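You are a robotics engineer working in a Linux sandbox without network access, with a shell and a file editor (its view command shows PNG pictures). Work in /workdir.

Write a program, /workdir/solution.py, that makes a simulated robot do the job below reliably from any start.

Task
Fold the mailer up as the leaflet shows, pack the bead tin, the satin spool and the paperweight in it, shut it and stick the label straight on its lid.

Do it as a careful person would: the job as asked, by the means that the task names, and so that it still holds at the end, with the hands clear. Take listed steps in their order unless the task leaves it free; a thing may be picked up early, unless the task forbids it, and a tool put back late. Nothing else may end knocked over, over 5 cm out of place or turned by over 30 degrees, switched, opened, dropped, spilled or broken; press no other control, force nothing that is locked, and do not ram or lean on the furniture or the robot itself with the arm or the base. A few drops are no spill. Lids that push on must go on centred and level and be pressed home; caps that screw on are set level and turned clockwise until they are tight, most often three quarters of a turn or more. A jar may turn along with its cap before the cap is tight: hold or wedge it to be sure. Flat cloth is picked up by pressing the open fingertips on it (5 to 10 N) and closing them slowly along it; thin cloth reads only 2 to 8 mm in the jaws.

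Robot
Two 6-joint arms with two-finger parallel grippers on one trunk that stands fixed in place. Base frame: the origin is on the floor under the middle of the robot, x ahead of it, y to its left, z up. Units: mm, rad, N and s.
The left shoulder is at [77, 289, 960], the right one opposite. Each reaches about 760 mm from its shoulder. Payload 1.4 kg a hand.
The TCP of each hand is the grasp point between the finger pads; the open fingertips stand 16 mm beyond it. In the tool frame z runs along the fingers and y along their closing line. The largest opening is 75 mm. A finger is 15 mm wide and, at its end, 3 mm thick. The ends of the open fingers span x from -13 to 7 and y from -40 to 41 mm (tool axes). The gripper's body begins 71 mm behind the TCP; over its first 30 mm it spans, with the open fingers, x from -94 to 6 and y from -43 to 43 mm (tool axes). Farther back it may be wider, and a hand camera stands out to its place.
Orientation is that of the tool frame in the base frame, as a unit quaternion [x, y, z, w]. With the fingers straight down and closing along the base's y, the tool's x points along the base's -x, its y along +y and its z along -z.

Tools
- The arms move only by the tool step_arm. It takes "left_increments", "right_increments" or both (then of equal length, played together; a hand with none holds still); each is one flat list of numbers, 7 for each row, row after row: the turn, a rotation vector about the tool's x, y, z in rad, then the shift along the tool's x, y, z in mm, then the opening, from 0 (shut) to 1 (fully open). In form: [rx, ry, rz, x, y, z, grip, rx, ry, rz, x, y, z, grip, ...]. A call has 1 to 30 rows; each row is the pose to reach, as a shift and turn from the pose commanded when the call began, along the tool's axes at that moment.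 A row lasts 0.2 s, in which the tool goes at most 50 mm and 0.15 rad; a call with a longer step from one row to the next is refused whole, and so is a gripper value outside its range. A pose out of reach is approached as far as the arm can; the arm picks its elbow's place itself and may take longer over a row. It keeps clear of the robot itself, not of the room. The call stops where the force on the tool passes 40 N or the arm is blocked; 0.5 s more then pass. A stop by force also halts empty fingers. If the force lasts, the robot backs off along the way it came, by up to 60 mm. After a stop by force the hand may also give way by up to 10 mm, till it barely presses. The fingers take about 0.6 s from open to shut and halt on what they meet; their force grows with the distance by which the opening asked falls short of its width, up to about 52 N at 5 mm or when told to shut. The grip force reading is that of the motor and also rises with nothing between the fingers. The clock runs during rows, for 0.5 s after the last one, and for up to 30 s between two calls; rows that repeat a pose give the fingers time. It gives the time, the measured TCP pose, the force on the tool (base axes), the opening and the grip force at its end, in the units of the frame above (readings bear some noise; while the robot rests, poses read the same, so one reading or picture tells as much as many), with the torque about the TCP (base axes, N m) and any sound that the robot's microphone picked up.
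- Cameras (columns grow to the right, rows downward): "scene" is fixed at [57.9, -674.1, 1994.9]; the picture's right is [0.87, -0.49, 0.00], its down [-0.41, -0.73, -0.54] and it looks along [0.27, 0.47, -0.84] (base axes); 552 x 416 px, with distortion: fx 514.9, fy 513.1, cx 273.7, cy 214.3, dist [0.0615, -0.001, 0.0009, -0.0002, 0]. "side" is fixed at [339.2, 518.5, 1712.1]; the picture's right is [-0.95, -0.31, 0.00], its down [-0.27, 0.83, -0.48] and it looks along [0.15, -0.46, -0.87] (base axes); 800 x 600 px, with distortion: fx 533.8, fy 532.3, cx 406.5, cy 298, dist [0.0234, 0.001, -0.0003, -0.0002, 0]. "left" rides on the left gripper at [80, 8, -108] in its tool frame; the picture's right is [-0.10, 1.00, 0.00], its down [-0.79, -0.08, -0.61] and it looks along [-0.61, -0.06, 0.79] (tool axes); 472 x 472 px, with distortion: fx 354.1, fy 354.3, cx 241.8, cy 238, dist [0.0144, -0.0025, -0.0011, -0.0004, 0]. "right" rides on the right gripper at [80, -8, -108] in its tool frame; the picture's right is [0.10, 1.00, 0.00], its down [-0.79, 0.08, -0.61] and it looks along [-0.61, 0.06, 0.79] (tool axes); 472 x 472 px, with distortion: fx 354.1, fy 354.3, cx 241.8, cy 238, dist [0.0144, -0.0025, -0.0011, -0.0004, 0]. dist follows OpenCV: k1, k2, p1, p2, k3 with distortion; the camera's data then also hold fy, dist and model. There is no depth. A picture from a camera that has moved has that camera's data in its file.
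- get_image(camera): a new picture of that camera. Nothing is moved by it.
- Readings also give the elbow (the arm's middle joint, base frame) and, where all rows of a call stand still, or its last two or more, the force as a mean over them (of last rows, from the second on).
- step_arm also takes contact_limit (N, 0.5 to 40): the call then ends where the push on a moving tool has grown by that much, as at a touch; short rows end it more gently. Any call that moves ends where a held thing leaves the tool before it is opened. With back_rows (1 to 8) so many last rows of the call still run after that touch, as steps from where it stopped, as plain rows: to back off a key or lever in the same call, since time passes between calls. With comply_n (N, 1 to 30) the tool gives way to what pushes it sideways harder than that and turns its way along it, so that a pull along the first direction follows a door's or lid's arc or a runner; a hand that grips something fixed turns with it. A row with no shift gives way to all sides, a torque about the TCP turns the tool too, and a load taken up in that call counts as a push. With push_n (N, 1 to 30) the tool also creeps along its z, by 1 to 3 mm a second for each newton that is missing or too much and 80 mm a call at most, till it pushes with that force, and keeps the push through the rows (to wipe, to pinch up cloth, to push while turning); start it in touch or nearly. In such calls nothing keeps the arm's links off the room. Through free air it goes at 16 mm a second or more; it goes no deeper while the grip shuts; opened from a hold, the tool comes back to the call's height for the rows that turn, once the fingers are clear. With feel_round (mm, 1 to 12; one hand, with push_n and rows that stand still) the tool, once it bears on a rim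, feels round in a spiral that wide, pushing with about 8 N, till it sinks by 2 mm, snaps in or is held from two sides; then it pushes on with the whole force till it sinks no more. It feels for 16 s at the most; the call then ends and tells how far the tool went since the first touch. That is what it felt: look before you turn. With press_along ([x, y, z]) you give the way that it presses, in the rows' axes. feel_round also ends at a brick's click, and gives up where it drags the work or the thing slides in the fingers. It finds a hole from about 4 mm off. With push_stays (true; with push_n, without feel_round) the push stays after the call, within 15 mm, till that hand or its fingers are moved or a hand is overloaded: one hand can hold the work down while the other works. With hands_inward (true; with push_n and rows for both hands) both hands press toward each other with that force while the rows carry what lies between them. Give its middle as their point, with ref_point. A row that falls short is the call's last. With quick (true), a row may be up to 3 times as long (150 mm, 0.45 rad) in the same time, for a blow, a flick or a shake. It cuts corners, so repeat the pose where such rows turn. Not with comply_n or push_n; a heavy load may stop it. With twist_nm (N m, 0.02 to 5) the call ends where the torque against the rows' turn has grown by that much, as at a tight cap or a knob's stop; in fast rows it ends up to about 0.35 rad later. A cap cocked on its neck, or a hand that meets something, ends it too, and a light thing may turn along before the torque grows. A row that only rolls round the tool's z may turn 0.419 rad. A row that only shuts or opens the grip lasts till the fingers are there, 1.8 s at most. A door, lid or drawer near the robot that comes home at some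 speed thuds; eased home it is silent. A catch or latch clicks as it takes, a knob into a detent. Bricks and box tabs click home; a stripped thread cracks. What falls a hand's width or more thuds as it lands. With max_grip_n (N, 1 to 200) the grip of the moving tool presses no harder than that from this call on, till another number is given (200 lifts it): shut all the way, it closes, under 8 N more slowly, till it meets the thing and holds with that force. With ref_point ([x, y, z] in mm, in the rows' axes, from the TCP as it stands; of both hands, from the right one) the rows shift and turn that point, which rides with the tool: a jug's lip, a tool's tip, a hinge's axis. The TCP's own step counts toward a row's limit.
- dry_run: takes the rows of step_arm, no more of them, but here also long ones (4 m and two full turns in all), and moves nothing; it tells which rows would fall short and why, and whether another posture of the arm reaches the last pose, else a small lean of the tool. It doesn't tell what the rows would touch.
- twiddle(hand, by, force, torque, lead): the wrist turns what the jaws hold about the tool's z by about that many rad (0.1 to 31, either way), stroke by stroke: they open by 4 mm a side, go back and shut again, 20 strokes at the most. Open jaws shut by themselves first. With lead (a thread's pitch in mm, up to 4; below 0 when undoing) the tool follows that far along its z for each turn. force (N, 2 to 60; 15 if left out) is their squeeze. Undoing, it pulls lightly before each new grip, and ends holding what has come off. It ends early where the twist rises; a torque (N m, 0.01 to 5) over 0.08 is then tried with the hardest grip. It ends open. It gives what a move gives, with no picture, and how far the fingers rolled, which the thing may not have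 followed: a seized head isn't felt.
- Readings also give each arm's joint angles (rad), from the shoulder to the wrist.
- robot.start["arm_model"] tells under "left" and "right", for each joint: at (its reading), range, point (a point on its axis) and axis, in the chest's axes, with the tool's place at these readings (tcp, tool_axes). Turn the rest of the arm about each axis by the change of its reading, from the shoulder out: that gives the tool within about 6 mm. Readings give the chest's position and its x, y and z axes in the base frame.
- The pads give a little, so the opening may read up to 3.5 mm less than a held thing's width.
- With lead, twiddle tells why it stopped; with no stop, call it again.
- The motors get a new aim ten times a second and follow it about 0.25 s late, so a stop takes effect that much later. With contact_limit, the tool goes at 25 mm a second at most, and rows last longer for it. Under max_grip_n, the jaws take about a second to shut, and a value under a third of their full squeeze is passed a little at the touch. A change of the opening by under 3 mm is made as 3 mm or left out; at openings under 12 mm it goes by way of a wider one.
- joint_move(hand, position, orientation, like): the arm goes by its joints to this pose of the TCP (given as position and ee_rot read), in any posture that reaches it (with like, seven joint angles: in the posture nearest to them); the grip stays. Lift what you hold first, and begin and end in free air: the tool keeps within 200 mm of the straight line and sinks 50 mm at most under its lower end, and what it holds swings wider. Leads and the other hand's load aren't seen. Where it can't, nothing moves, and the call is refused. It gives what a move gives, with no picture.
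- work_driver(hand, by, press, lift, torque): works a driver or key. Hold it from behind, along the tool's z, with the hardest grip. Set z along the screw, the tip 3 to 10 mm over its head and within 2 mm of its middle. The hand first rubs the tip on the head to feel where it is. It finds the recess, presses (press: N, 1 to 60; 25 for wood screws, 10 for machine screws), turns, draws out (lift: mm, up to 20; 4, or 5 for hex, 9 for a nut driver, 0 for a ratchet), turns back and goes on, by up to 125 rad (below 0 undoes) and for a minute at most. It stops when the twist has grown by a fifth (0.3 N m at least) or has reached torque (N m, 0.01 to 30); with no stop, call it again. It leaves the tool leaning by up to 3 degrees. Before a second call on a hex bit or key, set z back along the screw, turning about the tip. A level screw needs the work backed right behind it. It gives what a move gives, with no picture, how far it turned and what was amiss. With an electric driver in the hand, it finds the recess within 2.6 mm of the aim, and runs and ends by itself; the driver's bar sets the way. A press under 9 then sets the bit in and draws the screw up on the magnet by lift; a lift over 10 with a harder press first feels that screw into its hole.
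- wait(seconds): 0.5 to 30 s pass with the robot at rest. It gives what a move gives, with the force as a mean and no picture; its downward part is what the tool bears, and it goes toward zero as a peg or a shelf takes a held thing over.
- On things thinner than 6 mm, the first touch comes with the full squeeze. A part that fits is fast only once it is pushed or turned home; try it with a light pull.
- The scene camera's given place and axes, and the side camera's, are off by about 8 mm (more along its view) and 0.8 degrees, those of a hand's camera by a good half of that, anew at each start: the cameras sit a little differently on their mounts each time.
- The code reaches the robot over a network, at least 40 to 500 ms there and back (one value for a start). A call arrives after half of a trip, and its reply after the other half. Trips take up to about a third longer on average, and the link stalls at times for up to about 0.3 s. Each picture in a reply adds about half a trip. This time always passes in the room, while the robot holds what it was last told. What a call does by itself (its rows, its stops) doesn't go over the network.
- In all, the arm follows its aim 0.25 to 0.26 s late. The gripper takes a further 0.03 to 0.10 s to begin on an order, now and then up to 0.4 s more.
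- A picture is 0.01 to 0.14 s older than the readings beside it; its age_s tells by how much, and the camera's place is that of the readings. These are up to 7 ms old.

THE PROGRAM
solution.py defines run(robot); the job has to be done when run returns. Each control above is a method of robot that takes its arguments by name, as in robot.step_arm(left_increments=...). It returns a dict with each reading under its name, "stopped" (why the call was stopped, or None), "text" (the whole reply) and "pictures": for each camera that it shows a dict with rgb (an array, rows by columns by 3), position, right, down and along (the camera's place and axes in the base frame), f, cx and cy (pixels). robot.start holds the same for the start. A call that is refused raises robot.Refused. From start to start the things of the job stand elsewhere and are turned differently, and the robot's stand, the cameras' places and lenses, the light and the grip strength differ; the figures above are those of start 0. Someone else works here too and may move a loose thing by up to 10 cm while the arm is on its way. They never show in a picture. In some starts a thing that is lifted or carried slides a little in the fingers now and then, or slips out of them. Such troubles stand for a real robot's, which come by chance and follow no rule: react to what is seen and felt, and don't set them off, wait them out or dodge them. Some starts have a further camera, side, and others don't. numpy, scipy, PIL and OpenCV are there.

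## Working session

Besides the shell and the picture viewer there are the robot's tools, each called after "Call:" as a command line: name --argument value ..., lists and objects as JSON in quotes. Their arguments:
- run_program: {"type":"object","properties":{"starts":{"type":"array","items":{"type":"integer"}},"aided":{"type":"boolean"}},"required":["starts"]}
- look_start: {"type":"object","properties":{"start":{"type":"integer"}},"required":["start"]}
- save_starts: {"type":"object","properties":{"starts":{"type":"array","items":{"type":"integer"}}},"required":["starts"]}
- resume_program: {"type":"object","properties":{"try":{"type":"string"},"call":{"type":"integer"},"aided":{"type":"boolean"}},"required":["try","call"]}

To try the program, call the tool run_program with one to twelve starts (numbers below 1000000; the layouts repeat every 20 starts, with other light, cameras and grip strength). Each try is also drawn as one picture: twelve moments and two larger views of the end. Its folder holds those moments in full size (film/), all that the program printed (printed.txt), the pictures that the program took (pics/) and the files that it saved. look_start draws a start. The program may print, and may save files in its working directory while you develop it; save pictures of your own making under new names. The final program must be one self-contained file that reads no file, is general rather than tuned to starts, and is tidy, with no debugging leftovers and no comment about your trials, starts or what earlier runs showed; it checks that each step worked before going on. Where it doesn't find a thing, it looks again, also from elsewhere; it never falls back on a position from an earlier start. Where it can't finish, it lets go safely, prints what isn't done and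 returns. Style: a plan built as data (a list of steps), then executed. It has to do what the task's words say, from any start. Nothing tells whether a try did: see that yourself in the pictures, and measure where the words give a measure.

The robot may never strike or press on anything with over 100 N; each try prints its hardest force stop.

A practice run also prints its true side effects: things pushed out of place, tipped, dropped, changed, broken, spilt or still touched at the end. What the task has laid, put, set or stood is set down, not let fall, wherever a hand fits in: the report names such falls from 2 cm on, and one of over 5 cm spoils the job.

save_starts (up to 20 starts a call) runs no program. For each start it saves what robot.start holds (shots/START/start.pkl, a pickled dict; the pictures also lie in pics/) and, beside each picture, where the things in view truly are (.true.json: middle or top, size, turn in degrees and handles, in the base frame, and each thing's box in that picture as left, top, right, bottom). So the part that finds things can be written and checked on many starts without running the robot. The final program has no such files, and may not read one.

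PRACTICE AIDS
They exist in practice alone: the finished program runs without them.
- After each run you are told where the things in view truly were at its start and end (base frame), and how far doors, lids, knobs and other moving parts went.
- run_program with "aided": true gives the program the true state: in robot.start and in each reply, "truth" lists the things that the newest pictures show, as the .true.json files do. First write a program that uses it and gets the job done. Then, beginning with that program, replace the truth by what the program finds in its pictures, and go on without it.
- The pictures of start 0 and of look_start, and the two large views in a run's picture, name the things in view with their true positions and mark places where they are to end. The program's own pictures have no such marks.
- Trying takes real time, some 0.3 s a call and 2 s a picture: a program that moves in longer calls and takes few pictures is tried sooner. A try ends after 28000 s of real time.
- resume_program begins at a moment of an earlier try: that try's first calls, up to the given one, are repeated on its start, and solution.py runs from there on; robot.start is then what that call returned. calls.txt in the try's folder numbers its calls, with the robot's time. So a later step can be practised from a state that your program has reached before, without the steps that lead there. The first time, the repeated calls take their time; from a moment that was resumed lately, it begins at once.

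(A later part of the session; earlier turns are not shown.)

View /workdir/runs/107_start211/film.png

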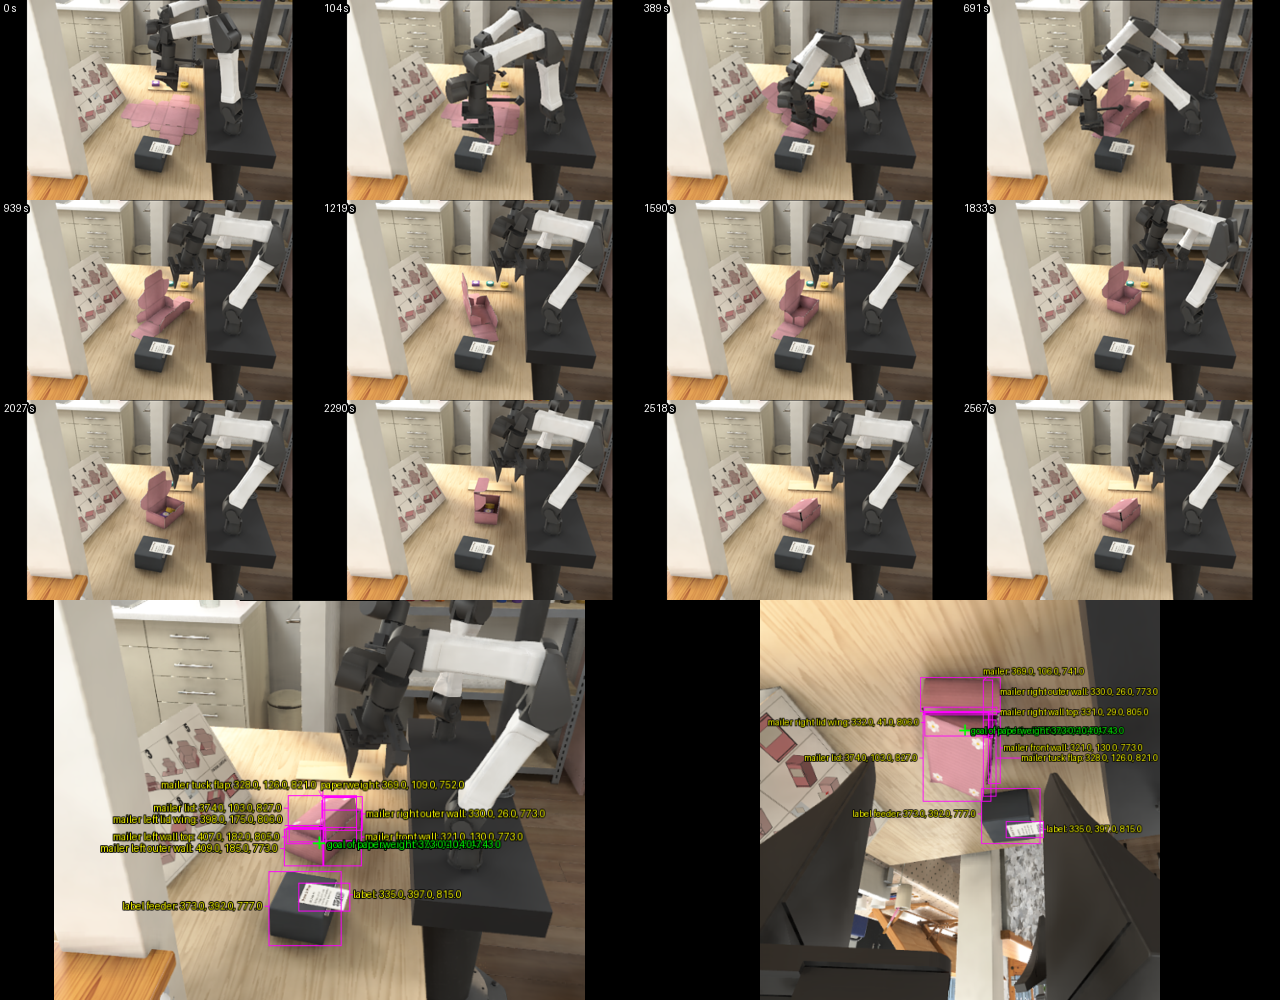

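```bash
cd /workdir; ls runs/107_start201 runs/107_start201/pics | tail -30; tail -12 runs/107_start201/calls.txt | cut -c1-260; cat src/45_look.py
```

```text
098_scene.json
098_scene.png
099_side.json
099_side.png
103_left.json
103_left.png
108_left.json
108_left.png
109_right.json
109_right.png
110_scene.json
110_scene.png
111_side.json
111_side.png
132_left.json
132_left.png
133_right.json
133_right.png
134_scene.json
134_scene.png
135_side.json
135_side.png
165_left.json
165_left.png
166_right.json
166_right.png
167_scene.json
167_scene.png
168_side.json
168_side.png
125 270.8 s step_arm
126 272.5 s step_arm
127 274.0 s step_arm
128 277.8 s step_arm
129 284.3 s step_arm
130 287.0 s step_arm
131 293.8 s step_arm
132 295.1 s wait
133 295.3 s get_image
134 295.6 s get_image
135 295.9 s get_image
136 296.3 s get_image

    # ------------------------------------------------------------ looking

    def rest_pose(self, arm):
        """Where a hand waits, and its camera sees the whole mailer from its own side, from as far off as its reach allows."""
        y = 40 * round(self.box.p[1] / 40)
        if (arm.name, y) not in self.rests:
            poses, costs, target = [], [], vec(385, y, TABLE + 50)
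            for bearing, rise, distance, roll in product(range(110, 146, 5), range(38, 51, 3), range(380, 501, 15), (-10, 0, 10)):
                ray = -turn(Z, arm.side * bearing) @ vec(cosd(rise), 0, sind(rise))
                R = turn(ray, roll) @ hand(arm.side * bearing + 180, 64 - rise, arm.side * bearing + 180)
                poses.append(Pose(target - distance * ray - R @ arm.true_mount().p, R))
                costs.append(((bearing - 120) / 10) ** 2 + ((rise - 46) / 4) ** 2 + (roll / 12) ** 2 - distance / 20)
            self.rests[arm.name, y] = poses[np.argmin(np.where(arm.posture(poses)[1] > 0.1, costs, np.inf))]
        return self.rests[arm.name, y]

    def resting(self, arm):
        return np.linalg.norm(arm.goal.p - self.rest_pose(arm).p) < 12

    def view(self, name):
        """A picture with its camera's true place."""
        camera, arm = self.picture(name), getattr(self, name, None)
        camera.pose = arm.pose * arm.true_mount() if arm else self.fixed.get(name, camera.pose)
        hide_robot(camera, self.arms)
        if self.woods.get(name) is None:
            self.woods[name] = camera.wood(80)
        if self.woods[name] is None:
            camera.free[:] = 0
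        else:
            camera.balance(self.woods[name])
        return camera

    def views(self):
        for arm in self.arms:
            if not self.resting(arm):
                self.leave(arm)
        self.settle()
        return [self.view(name) for name in ("left", "right", *self.fixed)]

    def aside(self, arm, wide):
        return arm.sweep(Pose((300, arm.side * wide, 960), hand(arm.side * 10)), OPENING)

    def find_blank(self):
        """Take the hands aside, and find the flat blank and, by it, the fixed cameras."""
        names, self.fixed = [name for name in self.robot.start["pictures"] if name not in ("left", "right")], {}
        for wide in (430, 520, 330):
            self.play({arm: self.aside(arm, wide) for arm in self.arms})
            cameras = [self.view(name) for name in names]
            half = [point for cut in CUTS for point in cut]
            score, self.box = spot(cameras, "mailer", TABLE, np.array(half + [(x, -y) for x, y in half[::-1]]), range(-60, 61, 2), 20,
                                   lambda grid: grid[..., 0] > 150)
            for name, camera in zip(names, cameras):
                share, placed, _ = place_camera(camera, self.box, [np.zeros(6)], (14, 8, 5, 3), (0.015, 8))
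                LOG(' blank', name, round(score, 2), round(share, 2), self.box.p, round(self.box.yaw))
                if share > 0.4:
                    self.fixed[name] = placed.pose
            if self.fixed:
                return cameras
        raise Failed("the mailer is not to be seen")

    def view_poses(self, arm, count):
        """Joint readings from which a hand sees the blank well, as unlike each other as its reach allows."""
        rng = np.random.default_rng(0)
        poses = []
        for _ in range(600):
            R = hand(rng.uniform(-110, 110)) @ turn(Y, rng.uniform(-5, 35)) @ turn(X, rng.uniform(-25, 25))
            target = self.box((rng.uniform(-20, 90), rng.uniform(-60, 60), 0))
            pose = Pose(target - R @ (unit(vec(-0.4, 0, 0.92)) * rng.uniform(230, 300) + vec(80, 0, -124)), R)
            if pose.p[2] > 835 and pose.p[0] > 270 and self.box.inv()(pose.p)[0] < 150:
                poses.append(pose)
        q, room = arm.posture(poses)
        q = q[room > 0.12]
        scaled = q * vec(2, 2, 1.5, 2, 2, 1)
        chosen = [int(np.argmin(np.abs(q[:, 5]) + np.abs(q[:, 4] - 1.57)))]
        while len(chosen) < min(count, len(q)):
            chosen.append(int(np.linalg.norm(scaled[:, None] - scaled[chosen], axis=2).min(axis=1).argmax()))
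        return q[sorted(chosen, key=lambda i: q[i, 5])]

    def calibrate(self, arm):
        """Look at the blank from many postures, last from the hand's place of rest, and fit the arm's errors to that."""
        views, seeds = [], [vec(a, b, 0, 0, 0, 0) for a in (0, -2, 2) for b in (0, -2, 2)]
        arm.errors = ARM_PRIOR[0].copy()
        for q in [*self.view_poses(arm, 9), None]:
            self.play({arm: arm.sweep(self.rest_pose(arm)) if q is None else arm.sweep_joints(q)})
            self.settle()
            camera = self.picture(arm.name).at(arm.pose * arm.true_mount())
            share, placed, edges = place_camera(camera, self.box, seeds, (30 if len(views) < 3 else 14, 14, 8, 5, 4))
            if share > 0.62:
                views.append((arm.q, arm.drift, placed, edges))
                fit_arm(arm, views, self.box)
        misfit = fit_arm(arm, views, self.box, finger_ends([v[2] for v in views], arm.true_mount())) if len(views) > 5 else np.inf
        LOG(arm.name, len(views), round(misfit, 2), (arm.errors - ARM_PRIOR[0]) / ARM_PRIOR[1])
        if misfit > 2.5:
            raise Failed(f"the {arm.name} hand's pictures of the blank do not fit together")

    def on_table(self, grid):
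        leaflet = self.things["leaflet"]
        return (self.edge.inv()(grid)[..., 0] > 10) & (leaflet.distance(grid) > 10) & (grid[..., 0] < leaflet.pose.p[0] + 40)

    def survey(self, cameras):
        """Find the table's edge and what stands round the mailer."""
        blank = self.box(FLAT_EDGES[0])[:, 0]
        self.edge = spot(cameras, "table", TABLE, np.array([(30, 260), (0, 260), (0, -260), (30, -260)]), range(-12, 13, 2), 30,
                         lambda grid: (np.abs(grid[..., 0] - blank.min() + 35) < 50) & (np.abs(grid[..., 1] - self.box.p[1]) < 40))[1]
        foot = spot(cameras, "leaflet", TABLE, np.array([(60, 205), (0, 205), (0, -205), (60, -205)]), range(-20, 21, 2), 30,
                    lambda grid: (grid[..., 0] > blank.max()) & (np.abs(grid[..., 1] - self.box.p[1]) < 130))[1]
        self.things = {"leaflet": Slab(foot * Pose(R=turn(Y, -66)), [(-20, 260), (340, 260), (340, -260), (-20, -260)], -100, 4)}
        self.find_items(cameras)
        row = np.array([self.items[name].p for name in ITEMS])
        along = np.linalg.svd(row - row.mean(axis=0))[2][0]
        self.things["board"] = block(flat(*row.mean(axis=0)[:2], np.degrees(np.arctan2(along[1], along[0]))), 133, 63, BOARD + 1)
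        self.find_feeder(cameras)
        LOG(' survey edge', self.edge.p, round(self.edge.yaw), 'foot', foot.p, round(foot.yaw), 'board', self.things["board"].pose.p, round(self.things["board"].pose.yaw))

    def find_item(self, cameras, name, near, within, least):
        score, pose = spot(cameras, name, TABLE + 22, closed(26 * np.array(ROUND)), [0], 14,
                           lambda grid: self.on_table(grid) & (np.linalg.norm((grid - near)[..., :2], axis=2) < within))
        LOG('  item', name, round(score, 2), solid_error(name, pose))
        if score > least:
            self.note_item(name, pose)
        return score > least

    def find_items(self, cameras):
        """Find each thing to pack: near the others, or else wherever the right hand reaches."""
        self.items = {}
        for name in ("satin spool", "bead tin", "paperweight"):
            places = [(pose.p, 240) for pose in self.items.values()] + [(self.right.points[0], 650)]
            if not any(self.find_item(cameras, name, near, within, 0.08) for near, within in places):
                raise Failed(f"the {name} is not to be seen")

    def overlook(self, arm, point):
        """A picture that a hand takes from above a point."""
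        Rs = [hand(yaw) @ turn(Y, lean) for lean in (0, 10, -10, 20, -20) for yaw in (0, 25, -25, 50, -50)]
        poses = [Pose(point - R @ (arm.true_mount().p + distance * unit(vec(-0.34, 0, 0.94))), R) for distance in (270, 330) for R in Rs]
        self.travel(arm, self.best_key([(arm, Key(pose, OPENING), i / 20) for i, pose in enumerate(poses)], [], None)[2].pose, OPENING)
        self.settle()
        return self.view(arm.name)

    def seek_item(self, wanted):
        """Look for a thing from above, where it was and then round about, and note where its neighbours are by now."""
        near = self.items[wanted].p
        self.make_way(self.right)
        for offset in ROUND_ABOUT:
            camera = self.overlook(self.right, near + offset)
            if wanted in [name for name in ITEMS if name not in self.done and self.find_item([camera], name, self.items[name].p, 220, 0.12)]:
                return
        raise Failed(f"the {wanted} is not to be seen")

    def note_item(self, name, pose):
        on_board = "board" not in self.things or self.things["board"].distance(vec(*pose.p[:2], TABLE)) < 0
        self.items[name] = flat(*pose.p[:2], pose.yaw, TABLE + ITEM + BOARD * on_board)
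        self.things[name] = Slab(flat(*pose.p[:2], 0), 29 * np.array(ROUND[::3]), -50, ITEM + BOARD)

    def find_feeder(self, cameras):
        """Look for the label wherever the pictures show something like its feeder, within the left hand's reach."""
        def untried(grid):
            away = np.linalg.norm((grid[..., None, :] - [self.left.points[0], *tried])[..., :2], axis=3)
            return self.on_table(grid) & (self.edge.inv()(grid)[..., 0] > 50) & (away[..., 0] < 600) & np.all(away[..., 1:] > 110, axis=2)

        square, tried = 62 * np.array([(1, 1), (1, -1), (-1, -1), (-1, 1)]), []
        for _ in range(5):
            score, feeder = spot(cameras, "feeder", TABLE + FEEDER / 2, closed(square), range(-45, 45, 10), 20, untried)
            LOG('  feeder', round(score, 2), feeder.p)
            self.things["feeder"] = block(flat(*feeder.p[:2], feeder.yaw), 80, 80, FEEDER + 1)
            tried.append(feeder.p)
            with suppress(Failed):
                return self.see_label(flat(feeder.p[0] - 25, feeder.p[1], 0, TABLE + FEEDER), ROUND_ABOUT[:2])
        raise Failed("the label's feeder is not to be seen")

    def see_label(self, near, offsets=ROUND_ABOUT):
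        """Look for the label from above, where it should be and then round about."""
        for offset in offsets:
            with suppress(Failed):
                camera = self.overlook(self.left, near.p + offset)
                self.items["label"] = find_solid(camera, "label", LABEL, 0, near.shifted(offset), range(-60, 61, 5))
                self.things["feeder"] = block(self.items["label"] * Pose((39, 0, -FEEDER)), 64, 66, FEEDER + 1)
                return
        raise Failed("the label is not to be seen")

    def set_up(self):
        def measure():
            cameras = self.find_blank()
            for arm in self.arms:
                self.calibrate(arm)
                if arm is self.left:
                    self.play({arm: self.aside(arm, 480)})
            self.play({self.left: self.left.sweep(self.rest_pose(self.left))})
            for name, camera in zip([name for name in self.robot.start["pictures"] if name not in ("left", "right")], cameras):
                camera.pose = self.fixed.get(name, camera.pose)
            self.survey(cameras + self.views())
            self.done.add("set up")

        return 0, measure

    def backdrop(self, camera):
        """Where a picture shows the leaflet, or what lies beyond the table's edge."""
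        grid = camera.on_level(np.mgrid[:camera.lit.shape[0]:8, :camera.lit.shape[1]:8][::-1].reshape(2, -1).T, TABLE)
        return cv2.resize(np.uint8(~self.on_table(grid)).reshape(-(-camera.lit.shape[0] // 8), -1), camera.lit.shape[::-1])

    def estimate(self, cameras):
        """See where the mailer is and how its creases stand, starting from what should have become of it."""
        sights, box, angles = [Sight(camera, self.backdrop(camera)) for camera in cameras], self.box, self.angles
        if "floor" in self.stirred:
            box = seek_place(sights, box, angles, 16)
        angles = seek_angles(sights, box, angles, self.stirred | {"back wall"}, 2)
        for _ in range(3):
            box, angles = refine(sights, seek_place(sights, box, angles, 8), angles)
            angles, before = seek_angles(sights, box, angles, HINGES, 8), angles
            if angles == before:
                break
        self.box, self.angles = box, {**{name: a * (abs(a) > 2.5) for name, a in angles.items()}, "floor": 0.0}
        for side in (side for side in SIDES if angles[side + " outer wall"] > 80):
            self.angles.update({name: 90.0 for name in HINGES if side in name and ("wall" in name or "ear" in name and angles[name] > 45)})

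    def look(self):
        self.cameras = self.views()
        self.estimate(self.cameras)
        self.stirred = set()
```

```bash
cd /workdir; cat src/90_run.py src/80_plan.py; cat src/40_job.py
```

```text
def run(robot):
    job = Job(robot)
    for i, step in enumerate(PLAN):
        try:
            job.work([step])
        except (Unfinished, Failed, robot.Refused) as trouble:
            job.let_go()
            print(f"Stopped: {trouble}. Not done: {'; '.join(step.name for step in PLAN[i:])}.")
            return
    print("The mailer is folded, packed, shut and labelled.")

    # ------------------------------------------------------------ working through the plan

    def near(self, place):
        if place is self.box:
            return True
        off = self.box.p - place.p
        return abs(off[0]) < 15 and abs(off[1]) < 45 and abs(wrap(self.box.yaw - place.yaw)) < 8

    def attempt(self, step):
        """Slide the mailer to the first of the step's places that leaves the hands room, and do the step."""
        here, options, first = self.box, [], self.tries[step.name] // 2
        for i in range(len(step.places)):
            place = step.places[(first + i) % len(step.places)]
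            place = here if place is HERE else self.free_place(*place)
            self.box = here if self.near(place) else place
            if all(self.box is not option[3] for option in options):
                options.append((*step.way(self), place, self.box))
                LOG('  option', place and place.p[:2], place and round(place.yaw), round(options[-1][0], 1))
            self.box = here
            if options[-1][0] <= step.fair:
                break
        cost, action, place, _ = min(options, key=lambda option: option[0])
        if not self.near(place):
            for _ in range(3):
                if self.near(place) or not self.shift(place):
                    break
            cost, action = step.way(self)
        if cost > 60:
            raise Failed("the hands have no room for it")
        action()

    def work(self, steps):
        """Do each step till it is seen to be done, having made good what it needs."""
        for step in steps:
            while not step.done(self, self.tries[step.name]):
                if self.tries[step.name] >= step.tries:
                    raise Unfinished(f"could not {step.name}")
                self.work(step.needs)
                LOG('##', step.name, self.tries[step.name], 'call', self.robot.n)
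                try:
                    self.attempt(step)
                except (Failed, self.robot.Refused) as trouble:
                    print(f"{step.name}: {trouble}"); LOG('!! ', step.name, trouble)
                    self.let_go()
                self.tries[step.name] += 1
                if "set up" in self.done:
                    self.look()

    def rolled(self, side):
        return self.angles[side + " wall top"] + self.angles[side + " inner wall"]

    def lifted(self, side):
        """How high a side flap's far edge stands over the table."""
        outer = self.angles[side + " outer wall"]
        return WALL * sind(outer) + 68 * sind(min(90, outer + self.rolled(side)))

    def locked(self, side):
        return self.angles[side + " outer wall"] >= 82 and self.rolled(side) >= 165


# ---------------------------------------------------------------- the plan

HERE = None
# done(job, tries) tells whether the step has worked; way(job) gives how tight it is and the action. places are those
# (x, y, yaw) that the mailer may be slid to for it, fair is the tightness at which a place is taken without more ado.
Step = namedtuple("Step", "name done way places fair needs tries", defaults=([HERE], 12, (), 5))

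ASKEW = [(370, 40, -25), (345, 40, -25), (400, 40, 0), (370, 40, 25)]
EARS = {"right back": [HERE, (390, 160, -10), (400, 120, 0), (375, 100, -18)],
        "left back": [HERE, (385, 20, 8), (400, 40, 20), (385, 20, -5), (400, 100, 28)],
        "right front": [HERE, (400, 120, 15), (385, 120, 0)], "left front": [HERE, (400, 40, 0), (385, 40, -12)]}
SQUARE = {"right": [(397, 200, -10), (408, 160, -10), (385, 200, 5), (410, 60, -15), (390, 0, 20), (372, -40, 20), (400, 120, 20)],
          "left": [(380, 60, -20), (385, 160, -10), (395, 0, -20), (380, -50, -24), (400, -100, 12), (405, -40, 18), (360, 100, -20)]}
NEAR = [(360, 40, 0), (380, 40, -12), (380, 40, 12)]
PACKING = [(360, 70, -28), (345, 40, -35), (375, 40, -15)]
LABELLING = [(385, 100, -25), (385, 100, -40), (385, 100, 0), (385, 100, 20)]


def bent(panel, angle):
    """Card springs back, so a little less is asked for after each try."""
    return lambda job, tries: job.angles[panel] >= angle - 2 * tries


def noted(what):
    return lambda job, tries: what in job.done


def packed(count):
    return lambda job, tries: len(job.done & set(ITEMS)) >= count


def ear_steps(*sides):
    """A back ear takes two strokes: the hand is beside its wing in the first, and in front of it in the second."""
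    strokes = {"back": [("start", 28, 88), ("fold in", 80, 150)], "front": [("fold in", 80, 150)]}
    return [Step(f"{verb} the {ear} ear", bent(ear + " ear", rest), partial(Job.fold_ear, ear=ear + " ear", peak=peak), EARS[ear], 11)
            for end in strokes for side in sides for ear in [f"{side} {end}"] for verb, rest, peak in strokes[end]]


def side_steps(side):
    places = SQUARE[side]
    start = Step(f"crease the {side} side", lambda job, tries: job.lifted(side) >= 24 - tries, partial(Job.start_side, side=side),
                 [HERE, *places], 13, tries=8)
    walls = [Step("square the back wall", bent("back wall", 86), Job.raise_back, [HERE, *places, *ASKEW], 20, tries=7),
             Step("square the front wall", bent("front wall", 86), Job.raise_front, [HERE, *places, *ASKEW], 14, tries=7)]
    wing = Step(f"straighten the {side} wing", lambda job, tries: job.angles[side + " lid wing"] <= 10 + 3 * tries,
                partial(Job.straighten_wing, side=side), [HERE, *NEAR], 20)
    roll = Step(f"roll the {side} side", lambda job, tries: job.locked(side), partial(Job.roll_side, side=side), places, 10,
                [start, *ear_steps(side), wing, *walls])
    click = Step(f"lock the {side} tabs", lambda job, tries: job.locked(side) and (side + " tabs" in job.done or tries >= 3),
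                 partial(Job.pinch_side, side=side), [HERE, *places], 14, [roll])
    return [roll, click, Step(f"seat the {side} tabs", lambda job, tries: job.locked(side) and side + " seated" in job.done,
                              partial(Job.seat, side=side), [HERE, *places], 14, [roll, click])]


def wing_folded(side):
    """Once the lid hangs over the mailer, it hides much of its wings."""
    return lambda job, tries: bent(side + " lid wing", 88 if job.angles["lid"] < 30 else 60)(job, tries)


WINGS = [Step(f"fold the {side} wing", wing_folded(side), partial(Job.fold_wing, side=side), NEAR, 20) for side in SIDES]
SWING = Step("swing the lid down", lambda job, tries: job.angles["lid"] >= 62, Job.shut, LABELLING, 14, WINGS)
PLAN = [Step("find the things", noted("set up"), Job.set_up, tries=3),
        Step("start the back wall", bent("back wall", 22), partial(Job.start_wall, end="back"), ASKEW),
        Step("start the front wall", bent("front wall", 30), partial(Job.start_wall, end="front"), ASKEW),
        Step("lift the front wall", bent("front wall", 70), Job.raise_front, ASKEW),
        Step("lift the back wall", bent("back wall", 52), Job.lift_back, ASKEW),
        Step("raise the back wall", bent("back wall", 86), Job.raise_back, ASKEW),
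        Step("raise the front wall", bent("front wall", 86), Job.raise_front, ASKEW),
        *ear_steps("right", "left"), *side_steps("right"), *side_steps("left"),
        Step("pack the first thing", packed(1), partial(Job.pack, y=33, layer=0), PACKING, 20),
        Step("pack the second thing beside it", packed(2), partial(Job.pack, y=-33, layer=0), PACKING, 20),
        Step("pack the third thing on top", packed(3), partial(Job.pack, y=33, layer=1), PACKING, 20),
        Step("fold the tuck flap", bent("tuck", 77), Job.fold_tuck, NEAR, 30),
        *WINGS,
        SWING,
        Step("press the lid home", lambda job, tries: job.angles["lid"] >= 82 and "lid" in job.done, Job.press_lid, [HERE, *LABELLING], 14, [SWING]),
        Step("lay the label on the lid", lambda job, tries: job.labelled(), Job.lay_label, LABELLING, 24),
        Step("press the label on", noted("label pressed"), Job.press_label)]


# ---------------------------------------------------------------- the job

class Job(Machine):
    """What is known of the things, and the steps that are done to them."""

    def __init__(self, robot):
        super().__init__(robot)
        self.box = None             # the mailer's pose
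        self.angles = dict.fromkeys(PANELS, 0.0)
        self.stirred = set()        # the panels that have been worked on since the last look
        self.edge = None            # the table's near edge
        self.things = {}            # what else stands on the table, as something to keep clear of
        self.items = {}             # the poses of the tops of the things to pack, and of the label
        self.fixed = {}             # the fixed cameras' true places
        self.cameras = []           # the pictures of the last look
        self.woods = {}             # how each camera shows the bare table
        self.rests = {}
        self.holder, self.down = None, 0    # the hand that pins the mailer, and how hard
        self.done = set()           # what has been done that no look can tell
        self.tries = Counter()
```

```bash
cd /workdir; cat src/36_see.py; cat /tmp/hd.py; ls runs/107_start201 runs/107_start201/pics | head -80; tail -5 runs/107_start201/calls.txt; grep -n "while" solution.py
```

```text
# ---------------------------------------------------------------- seeing how the mailer lies

FACES = {name: Slab(Pose(), outline, -99, 99) for name, (*_, outline) in PANELS.items()}


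def rim_of(name):
    """Points round a panel, their directions and outward normals, and for each the crease that it lies on, if any."""
    corners = CORNERS[name]
    points, along = np.swapaxes([(a + (b - a) * t, unit(b - a)) for a, b in zip(corners, np.roll(corners, -1, axis=0))
                                 for t in np.linspace(0, 1, 2 + int(np.linalg.norm(b - a) / 7))[1:-1]], 0, 1)
    outward = np.cross(along, Z)
    outward *= np.sign(((points - corners.mean(axis=0)) * outward).sum(axis=1))[:, None]
    creases = np.full(len(points), "floor", object)
    for other, (parent, *_) in PANELS.items():
        if parent == name or other == PANELS[name][0]:
            creases[FACES[other].distance(points + 2.5 * outward) < 0] = other if parent == name else name
    return points, along, outward, creases


RIMS = {name: rim_of(name) for name in PANELS}


def borne_by(name):
    """A panel and those that hang on it."""
    return [name] + [panel for child in PANELS if PANELS[child][0] == name for panel in borne_by(child)]


class Sight:
    """What one picture says of the mailer."""

    def __init__(self, camera, backdrop):
        self.camera = copy.copy(camera)
        self.camera.free = camera.free & cv2.dilate(camera.lit, np.ones((5, 5)))
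        self.pink = cv2.GaussianBlur(camera.pink, (0, 0), 0.7)
        self.light = cv2.GaussianBlur(camera.tint[..., 2], (0, 0), 1.0)
        self.card = np.clip((self.pink - 0.26) / 0.12, -1, np.where(backdrop, 0, 1)).astype(np.float32) * self.camera.free

    def overlap(self, corners):
        """How much card, less how much else, these panels cover in the picture."""
        mask = np.zeros(self.card.shape, np.uint8)
        for outline in np.split(np.int32(4 * self.camera.project(np.vstack(corners))), np.cumsum([len(c) for c in corners])[:-1]):
            cv2.fillConvexPoly(mask, outline, 1, shift=2)
        return cv2.mean(self.card, mask)[0] * cv2.countNonZero(mask)

    def edges(self, poses, angles, names, reach):
        """Seek the rims of these panels where they are in view: (panels, points in them, strengths, pixels, normals)."""
        eyes, parts = {name: pose.inv()(self.camera.pose.p) for name, pose in poses.items()}, []
        for name in names:
            points, along, outward, creases = RIMS[name]
            keep = [crease == "floor" or abs(angles[crease]) > 30 for crease in creases]
            points = points[keep] + np.sign(eyes[name][2]) * CARD / 2 * Z
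            parts.append((np.full(len(points), list(PANELS).index(name)), points, poses[name](points),
                          along[keep] @ poses[name].R.T, outward[keep] @ poses[name].R.T))
        panels, local, points, along, outward = map(np.concatenate, zip(*parts))
        shown = self.camera.sample(self.camera.free, points[None])[0] > 0 if len(points) else np.zeros(0, bool)
        for name, pose in poses.items():
            inside, eye = pose.inv()(points - 3 * outward) - CARD / 2 * Z, eyes[name] - CARD / 2 * Z
            share = inside[:, 2] / (inside[:, 2] - eye[2] + 1e-9)
            shown &= (share <= 0) | (share >= 1) | (FACES[name].distance(inside + share[:, None] * (eye - inside)) > 0)
        return (panels[shown], local[shown], *self.camera.steps(self.pink, points[shown], along[shown], outward[shown], reach, self.light))


def agreement(sights, box, angles, names=(), reach=3):
    """How well the pictures agree with a state of the mailer: by what it covers, and by the rims of the named panels."""
    poses = panel_poses(box, angles)
    corners = [poses[name](CORNERS[name]) for name in PANELS]
    score = sum(sight.overlap(corners) for sight in sights) / 25 - 3 * max(0, TABLE - 4 - np.vstack(corners)[:, 2].min())
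    return score + sum(np.sum(np.minimum(sight.edges(poses, angles, names, reach)[2] / 0.3, 1) - 0.4) for sight in sights if names)


def seek_place(sights, box, angles, stride):
    """Slide the mailer, in ever shorter steps, to where it covers most card."""
    best = agreement(sights, box, angles), box
    while stride > 3:
        moves = [best[1] * flat(*(stride * way * vec(1, 1, 0.4)), 0) for way in np.vstack([np.eye(3), -np.eye(3)])]
        better = max(((agreement(sights, move, angles), move) for move in moves), key=lambda b: b[0])
        best, stride = (better, stride) if better[0] > best[0] + 3 else (best, stride / 2)
    return best[1]


def swings(name, angles):
    """The ways in which a crease can have come to rest, together with those that go with it."""
    side = name.split()[0]
    if "outer" in name:
        return [{name: a, side + " wall top": b / 2, side + " inner wall": b / 2}
                for a, b in [*product((0, 15), range(0, 121, 10)), *product(range(30, 71, 10), range(70, 141, 14)), (90, 180)]]
    if name == "back wall":
        return [{name: a, "floor": 0} for a in range(0, 116, 3)] + [{name: a, "floor": a} for a in range(9, 46, 3)]
    if "top" in name or "inner" in name or "ear" in name and angles[side + " outer wall"] > 30:
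        return []
    return [{name: a} for a in range(-35, 116, 3 if name == "lid" else 5)]


def seek_angles(sights, box, angles, names, margin):
    """Swing each of these creases through its range. It stays as it is unless the pictures agree better by a margin."""
    for name in (name for name in HINGES if name in names and swings(name, angles)):
        options = [{**angles, **change} for change in [{}, *swings(name, angles)]]
        scores = [agreement(sights, box, option, borne_by(name)) + margin * (i == 0) for i, option in enumerate(options)]
        angles = options[np.argmax(scores)]
    return angles


def refine(sights, box, angles):
    """Fit the mailer's place, its angles and each camera's aim to the rims that are found near where they should be."""
    cameras = [sight.camera for sight in sights]
    spreads = np.r_[10, 10, 5, np.full(len(HINGES), 4.0), np.full(2 * len(sights), 0.003)]

    def state(u):
        v = u * spreads
        aims = [camera.at(camera.pose * Pose(R=exp_rot((*aim, 0)))) for camera, aim in zip(cameras, v[3 + len(HINGES):].reshape(-1, 2))]
        return box * flat(*v[:3], 0), {**angles, **{name: angles[name] + d for name, d in zip(HINGES, v[3:])}}, aims

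    def misfit(u):
        place, bends, aims = state(u)
        poses = panel_poses(place, bends).values()
        p, R = np.array([pose.p for pose in poses]), np.array([pose.R for pose in poses])
        return np.concatenate([(((aim.project(p[i] + (R[i] @ points[..., None])[..., 0]) - pixels) * normals).sum(axis=1))
                               for aim, (i, points, _, pixels, normals) in zip(aims, found)])

    u = np.zeros(len(spreads))
    for reach in (8, 6, 4, 3, 3):
        place, bends, _ = state(u)
        found = [sight.edges(panel_poses(place, bends), bends, PANELS, reach) for sight in sights]
        strengths, miss = np.concatenate([f[2] for f in found]), misfit(u)
        J, step = np.transpose([misfit(u + 0.01 * e) - miss for e in np.eye(len(u))]) / 0.01, np.zeros(len(u))
        for _ in range(6):
            weights = np.clip(strengths / 0.2 - 0.4, 0, 1) / (1 + ((miss + J @ step) / (reach / 4)) ** 2) / 6
            step = -np.linalg.solve(J.T * weights @ J + np.eye(len(u)), J.T * weights @ miss + u)
        u += step
        for sight, aim in zip(sights, state(u)[2]):
            sight.camera = aim
    return state(u)[:2]
import sys,pickle,os,glob
os.makedirs('/tmp/grid',exist_ok=True); src=''.join(open(f).read() for f in sorted(glob.glob('/workdir/src/[0-8]*.py')))+open('/workdir/dev/help.py').read()
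os.chdir('/tmp/grid'); exec(compile(src,'lib.py','exec'))
def LOG(*a): pass
runs/107_start201:
calls.txt
film
film.png
pics
printed.txt
solution.py

runs/107_start201/pics:
000_left.json
000_left.png
000_right.json
000_right.png
000_scene.json
000_scene.png
000_side.json
000_side.png
002_scene.json
002_scene.png
003_side.json
003_side.png
008_left.json
008_left.png
012_left.json
012_left.png
017_left.json
017_left.png
021_left.json
021_left.png
025_left.json
025_left.png
030_left.json
030_left.png
035_left.json
035_left.png
039_left.json
039_left.png
043_left.json
043_left.png
047_left.json
047_left.png
053_right.json
053_right.png
058_right.json
058_right.png
062_right.json
062_right.png
067_right.json
067_right.png
071_right.json
071_right.png
075_right.json
075_right.png
078_right.json
078_right.png
082_right.json
082_right.png
087_right.json
087_right.png
091_right.json
091_right.png
096_left.json
096_left.png
097_right.json
097_right.png
098_scene.json
098_scene.png
099_side.json
099_side.png
103_left.json
103_left.png
108_left.json
108_left.png
109_right.json
109_right.png
110_scene.json
110_scene.png
111_side.json
111_side.png
132_left.json
132 295.1 s wait
133 295.3 s get_image
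134 295.6 s get_image
135 295.9 s get_image
136 296.3 s get_image
889:    while stride > 3:
1043:        while len(chosen) < min(count, len(q)):
1332:        """How well, and in what Key, a hand can best hold the mailer while the other works: at a spot, or by a named panel."""
1603:        """Fold a crease by pushing at one of these (arm, panel, spot), while the other hand pins the mailer."""
1618:        """Of these (arm, keys), play the one that leaves most room, while the other hand pins the mailer at one of the spots."""
1828:        """Begin a side flap's stroke. If the flap lies flat, the hand that holds the front wall tips the mailer up meanwhile."""
2127:        """Set the label's far end on the lid, let the rest down after it, and hold it there while the left hand lets go."""
2199:            while not step.done(self, self.tries[step.name]):
```

```bash
cd /workdir; cat src/70_pack.py src/75_lid.py src/78_label.py; nproc; free -g
```

```text
    # ------------------------------------------------------------ packing

    def grasp_key(self, name, leans):
        """The Key in which the right hand takes a thing by its sides, with one of these leans."""
        item = self.items[name]
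        keys = [(self.right, Key(Pose(item.p - 12 * Z, hand(yaw) @ turn(Y, lean)), OPENING), abs(yaw - 90 - self.box.yaw) / 60 + lean / 10)
                for lean in leans for yaw in wrap(item.yaw + np.arange(0, 360, 90 if name == "paperweight" else 15))]
        return self.best_key(keys, [name, "board"])[2]

    def see_item(self, name, near):
        self.settle()
        return find_solid(self.view("right"), name, ITEMS[name], ITEM, near, range(-45, 45, 10) if name == "paperweight" else [0])

    def pick(self, name, leans):
        """Go over a thing, and look till it is where the hand is headed for. Then lift it."""
        arm = self.right
        for _ in range(4):
            before = self.items[name]
            self.travel(arm, self.grasp_key(name, leans).backed(60).pose, OPENING)
            self.note_item(name, self.see_item(name, before))
            if np.linalg.norm(self.items[name].p - before.p) < 10 and abs(wrap(self.items[name].yaw - before.yaw, 90)) < 15:
                break
        key = self.reach(arm, self.grasp_key(name, leans)); show(self, 'at', arm)
        self.move(arm, 0.0, *[key.pose] * 7, max_grip_n=20); show(self, 'grip', arm)
        if not 42 < arm.opening < 54:
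            raise Failed(f"the fingers have not got the {name} squarely")
        arm.load = 28.0
        del self.things[name]
        self.move(arm, key.pose.shifted(70 * Z), step=12); show(self, 'up', arm)

    def in_mailer(self, points):
        return np.all(np.abs(self.box.inv()(points)[..., :2]) < (HALF_X, HALF_Y), axis=-1)

    def set_down(self, name, place, rim, over):
        """Lower what the right hand holds till it rests, and let go. If it slips, it lies under the hand."""
        arm, near = self.right, place.shifted(12 * Z)
        try:
            self.travel(arm, over)
            self.move(arm, rim, near, near, step=8); show(self, 'over', arm)
            down = place.shifted(near.p - arm.pose.p)
            self.move(arm, down, down.shifted(-3 * Z), down.shifted(-3 * Z), step=3); show(self, 'down', arm)
        finally:
            arm.load, self.items[name] = 0.0, flat(*arm.pose.p[:2], 0, TABLE + ITEM)
        self.move(arm, arm.opening + 9, *[arm.goal] * 3, down.shifted(rim.p - place.p), over, OPENING, over, over, step=10, max_grip_n=200); show(self, 'out', arm)

    def cramped(self, name):
        """Whether a thing lies too close to the robot for the grip in which it fits into the mailer."""
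        return self.items[name].p[0] < 240

    def bring_out(self, name):
        """Move a thing farther from the robot, to a place on the board that has become free."""
        places = [self.things["board"].pose((x, 0, BOARD + 6)) for x in (0, -85, 85)]
        others = [self.things[other] for other in ITEMS if other != name and other in self.things]
        free = [p for p in places if p[0] > 260 and all(other.distance(p) > 40 for other in others)]
        if free:
            self.pick(name, (12, 20, 28))
            place = Pose(free[0], self.right.goal.R)
            self.set_down(name, place, place.shifted(30 * Z), place.shifted(70 * Z))
            self.seek_item(name)

    def pack(self, y, layer):
        """Take the next thing from the board, set it down in the mailer, and look that it is there."""
        def put():
            self.seek_item(name)
            if self.cramped(name):
                self.bring_out(name)
            if self.in_mailer(self.items[name].p):
                self.things.pop(name, None)
                self.travel(arm, over, OPENING)
            else:
                self.pick(name, [STOOP])
                self.set_down(name, place, rim, over)
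            self.settle()
            self.tries[name] += 1
            score, _ = spot([self.view(arm.name)], name, place.p[2] + 12, closed(26 * np.array(ROUND)), [0], 10, self.in_mailer); LOG('  packed', name, round(score, 2), solid_error(name, _)); items_in_box(self)
            if score > 0.08 or self.tries[name] >= 3:
                self.done.add(name)

        name = min((name for name in ITEMS if name not in self.done), key=self.cramped)
        arm, place = self.right, self.box * Pose((-2, y, CARD + ITEM * layer + 6), hand(90) @ turn(Y, STOOP))
        rim, over = place.shifted((64 - ITEM * layer) * Z), place.shifted(self.box.R @ vec(-10, 0, 82 - ITEM * layer))
        room = self.rate(arm, [Key(pose, 56) for pose in (place, place.towards(rim, 0.5), rim, over)], ["floor"])
        LOG('  place', name, room)
        return 16 - min(16, room[0]), put

    # ------------------------------------------------------------ shutting

    def fold_tuck(self):
        places = [(arm, "tuck", (267, arm.side * y)) for arm in self.arms for y in (40, 52)]
        return self.push(places, "tuck", 144, "lid", ((24, 1), (24, -1), (0, 0)), dwell=2, down=3)

    def fold_wing(self, side):
        """Push at the wing's foot, where that does not tip the lid."""
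        def bends(a, load):
            return {"lid": self.angles["lid"] + load * np.interp(a, (20, 100, 150), (6, 0, -2))}

        wing = side + " lid wing"
        places = [(getattr(self, side), wing, (x, SIDES[side] * y)) for x, y in ((150, 114), (156, 119))]
        return self.push(places, wing, 171, "front wall", ((24, 1), (24, -1), (0, 0)), bends, dwell=1 if self.angles[wing] < 60 else 8, down=6)

    def straighten_wing(self, side):
        """A wing that has been bent before its time is in the way of the side's flap."""
        wing = side + " lid wing"
        places = [(getattr(self, side), wing, (x, SIDES[side] * y)) for x, y in ((150, 114), (165, 122), (185, 122))]
        return self.push(places, wing, -22, "lid", ((24, 1), (24, -1), (0, 0)), down=3)

    def shut_keys(self, y, yaw, first_lean):
        """Take the fold between lid and tuck flap in the open jaws, swing it down so that the flap passes inside the front
        wall, and then press the lid home with the rear finger."""
        low, bent, tucked, keys = self.angles["lid"], self.angles["tuck"], 117, []
        lids = [low] * 5 + [*np.linspace(low, max(low, 50), 2 + int(max(0, 50 - low) / 7))[1:], 56, 62, 68]
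        tucks = [*np.linspace(bent - 14, tucked - 6, 5), *[tucked] * (len(lids) - 5)]
        states = [(lid, tuck, np.interp(lid, (0, 60), (first_lean, 36)), 0) for lid, tuck in zip(lids, tucks)]
        states += [(68, 105, 25, 4), (68, 105, 14, 11), (68, 105, 5, 20)]
        states += [(lid, tuck, 0, 28) for lid, tuck in ((70, 104), (74, 102), (78, 100), (84, 95), (90, 90), (92, 90))]
        for lid, tuck, lean, wider in states:
            poses = panel_poses(self.box, {**self.angles, "lid": lid, "tuck": tuck})
            R = self.box.R @ turn(Y, -lean) @ hand(yaw)
            back, on_lid, on_tuck = R[:, 1] * np.sign(R[:, 1] @ self.box.R[:, 0]), poses["lid"].R[:, 2], poses["tuck"].R[:, 2]
            if not wider:
                front = poses["tuck"]((221.5 + 36, y, 0))
                opening = max((front - poses["lid"].p) @ on_lid / -(back @ on_lid), (poses["lid"]((222.5, y, 0)) - front) @ back)
                opening += np.interp(tuck, (bent - 14, tucked - 6), (8, 0))
                rear, grasp = front + opening * back, (poses["lid"].inv()(front + opening * back), opening)
                bending = max(0, tuck - bent) / (peak_for(bent) - bent) * strength("tuck") / 36
                force = bending * on_tuck + np.interp(lid - low, (0, 10), (0, strength("lid") / (grasp[0][0] - 117))) * on_lid
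            else:
                rear, opening = poses["lid"](grasp[0]), min(72, grasp[1] + wider)
                force = np.interp(lid, (68, 84, 92), (3, 4, 9)) * on_lid
            keys.append(Key(Pose(rear - opening / 2 * back, R), opening, Press(force), {"lid": lid, "tuck": tuck}))
            keys[-1].firm = not wider and lid in (50, 68)
        keys[-3].peak = True
        return [keys[0].backed(25)] + keys + [keys[-1].backed(5), keys[-1].backed(50)]

    def shut(self):
        def close():
            self.stirred = {"lid", "tuck", "left lid wing", "right lid wing"}
            self.make_way(arm)
            self.travel(arm, keys[0].pose, keys[0].opening)
            off = self.track(arm, keys[1:-4])
            self.follow(arm, [key.aimed(off) for key in keys[-4:-2] + keys[-3:-2] * 4]); show(self, 'pressed', arm)
            self.follow(arm, keys[-2:], step=7); show(self, 'off')
            self.angles.update(lid=90, tuck=90)
            self.leave(arm)

        options = [(arm, self.shut_keys(y * arm.side, yaw, lean)) for lean in (-4, 4, 12) for arm in self.arms for y in (0, 15) for yaw in (-90, 90)]
        costs = [16 - min(16, self.rate(arm, keys, ["lid", "tuck"])[0]) for arm, keys in options]
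        LOG('  shut', np.round(costs))
        arm, keys = options[int(np.argmin(costs))]
        return min(costs), close

    def press_lid(self):
        """Press the lid's front edge down till the fingertips are level with the rim."""
        def press():
            self.stirred = {"lid"}
            self.pin(arm, key, 12)
            self.move(arm, *[key.pose] * 5); show(self, 'pressed', arm)
            if arm.pose.p[2] < key.pose.p[2] + 6:
                self.angles.update(lid=90, tuck=90)
                self.done.add("lid")
            self.unpin(arm, key)

        cost, arm, key = self.dab_key(-32, self.arms)
        return cost, press

    # ------------------------------------------------------------ labelling

    def label_key(self):
        """How well, and in what Key, the left hand can take the label by its free end and lay it on the lid."""
        arm, lid = self.left, self.box * Pose((0, 0, WALL + CARD))
        grips = [Pose((-15 - 13 * cosd(pitch), 0, 13 * sind(pitch)), turn(Y, pitch - 90) @ hand(yaw) @ turn(Y, spin))
                 for pitch in (20, 27, 34, 41, 48) for yaw in (-90, 90) for spin in range(-60, 61, 15)]
        way = (-40, 0, 12), (0, 0, 0), (12, 0, 45), (12, 0, 85)
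        rows, joints = self.key_rows(arm, [Key(lid * grip.shifted(d), 0) for d in way for grip in grips])
        later = np.min([100 * joints, *self.room(arm, rows, touching=LID_PANELS).values()], axis=0).reshape(4, -1).min(axis=0)
        later = np.minimum(later, 100 * arm.posture([self.items["label"] * grip.shifted((20, 0, 85)) for grip in grips])[1])
        options = [(arm, Key(self.items["label"] * grip, 56), -12 * grip.R[2, 2] + 8 * abs(grip.R[1, 2]) + 2 * max(0, 8 - room))
                   for grip, room in zip(grips, later)]
        return self.best_key(options, ["feeder"])[::2]

    def peel(self):
        """Pinch the label's free end and lift it off its feeder. Tells where the fingertips hold it."""
        self.see_label(self.items["label"])
        arm, label, key = self.left, self.items["label"], self.label_key()[1]
        grip = label.inv() * key.pose
        key = self.reach(arm, key); show(self, 'at', arm); zoom(self, 'at', label.p)
        self.move(arm, 0.0, *[key.pose] * 6); show(self, 'shut', arm); zoom(self, 'shut', label.p)
        LOG('  held', label.inv()(arm.pose.p), grip.p, grip.R[:, 2])
        self.move(arm, key.pose.shifted(label.R @ vec(8, 0, 40)), key.pose.shifted(label.R @ vec(20, 0, 85)), step=4); show(self, 'up', arm); zoom(self, 'up', label.p)
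        return grip

    def dab_key(self, x, arms):
        """How well, by which hand and in what Key two fingertips can best bear on the lid."""
        keys = [(arm, Key(self.box * Pose((x, 0, WALL + CARD + 6 * abs(R[2, 0])), R), 30), 5 * (1 + R[2, 2]) + abs(yaw) / 30)
                for arm in arms for yaw in (-90, -45, 0, 45, 90) for lean in (0, 15, -15, 30, -30) for R in [hand(yaw) @ turn(Y, lean)]]
        return self.best_key(keys, ["lid"], None if len(arms) == 1 else [])

    def lay(self, grip):
        """Set the label's far end on the lid, let the rest down after it, and hold it there while the left hand lets go."""
        def at(a, up=0):
            return self.box * grip.shifted((60 - 60 * cosd(a), 0, WALL + CARD + up + 60 * sind(a)))

        arm, slope = self.left, np.degrees(np.arccos(abs(grip.R[2, 1]))) + 7
        arm.load = 55.0
        self.travel(arm, at(slope, 45))
        arm.load = 0.0
        self.move(arm, *[at(slope, 12)] * 2, step=5); show(self, 'over', arm); zoom(self, 'over', self.box((0, 0, 65)))
        off = at(slope, 12).p - arm.pose.p
        self.move(arm, *[at(a).shifted(off) for a in (*np.linspace(slope, 0, 5), 0)], step=3); show(self, 'lay', arm); zoom(self, 'lay', self.box((0, 0, 65)), 110, 'right', *self.fixed)
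        pin = self.dab_key(18, [self.right])[2]
        self.pin(self.right, pin, 8); show(self, 'pin', self.right); zoom(self, 'pin', self.box((0, 0, 65)))
        here = arm.goal
        self.move(arm, 14, *[here] * 4, *[here.shifted(self.box.R @ vec(-d, 0, 4 + d / 5)) for d in (15, 40)], step=3); show(self, 'out', arm); zoom(self, 'out', self.box((0, 0, 65)))
        self.leave(arm)
        self.unpin(self.right, pin)
        self.leave(self.right)

    def labelled(self):
        """Whether the last look showed the middle of the lid white, and no longer pink."""
        grid = self.box(np.array([[(x, y, WALL + CARD) for x in range(-30, 31, 5)] for y in range(-20, 21, 5)]))
        reds = np.concatenate([camera.sample(camera.tint[..., 0], grid)[camera.sample(camera.free, grid) > 0] for camera in self.cameras])
        return np.median(reds) < 0.05

    def lay_label(self):
        return self.label_key()[0], lambda: self.lay(self.peel())

    def press_label(self):
        def dab():
            for x in (30, 0, -30):
                self.pin(arm, key.shifted(x * self.box.R[:, 0]), 10); show(self, 'dab', arm)
                self.unpin(arm, key)
            self.leave(arm); zoom(self, 'end', self.box((0, 0, 65)))
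            self.done.add("label pressed")

        cost, arm, key = self.dab_key(0, self.arms)
        return cost, dab
2
               total        used        free      shared  buff/cache   available
Mem:               3           0           3           0           0           3
Swap:              0           0           0
```

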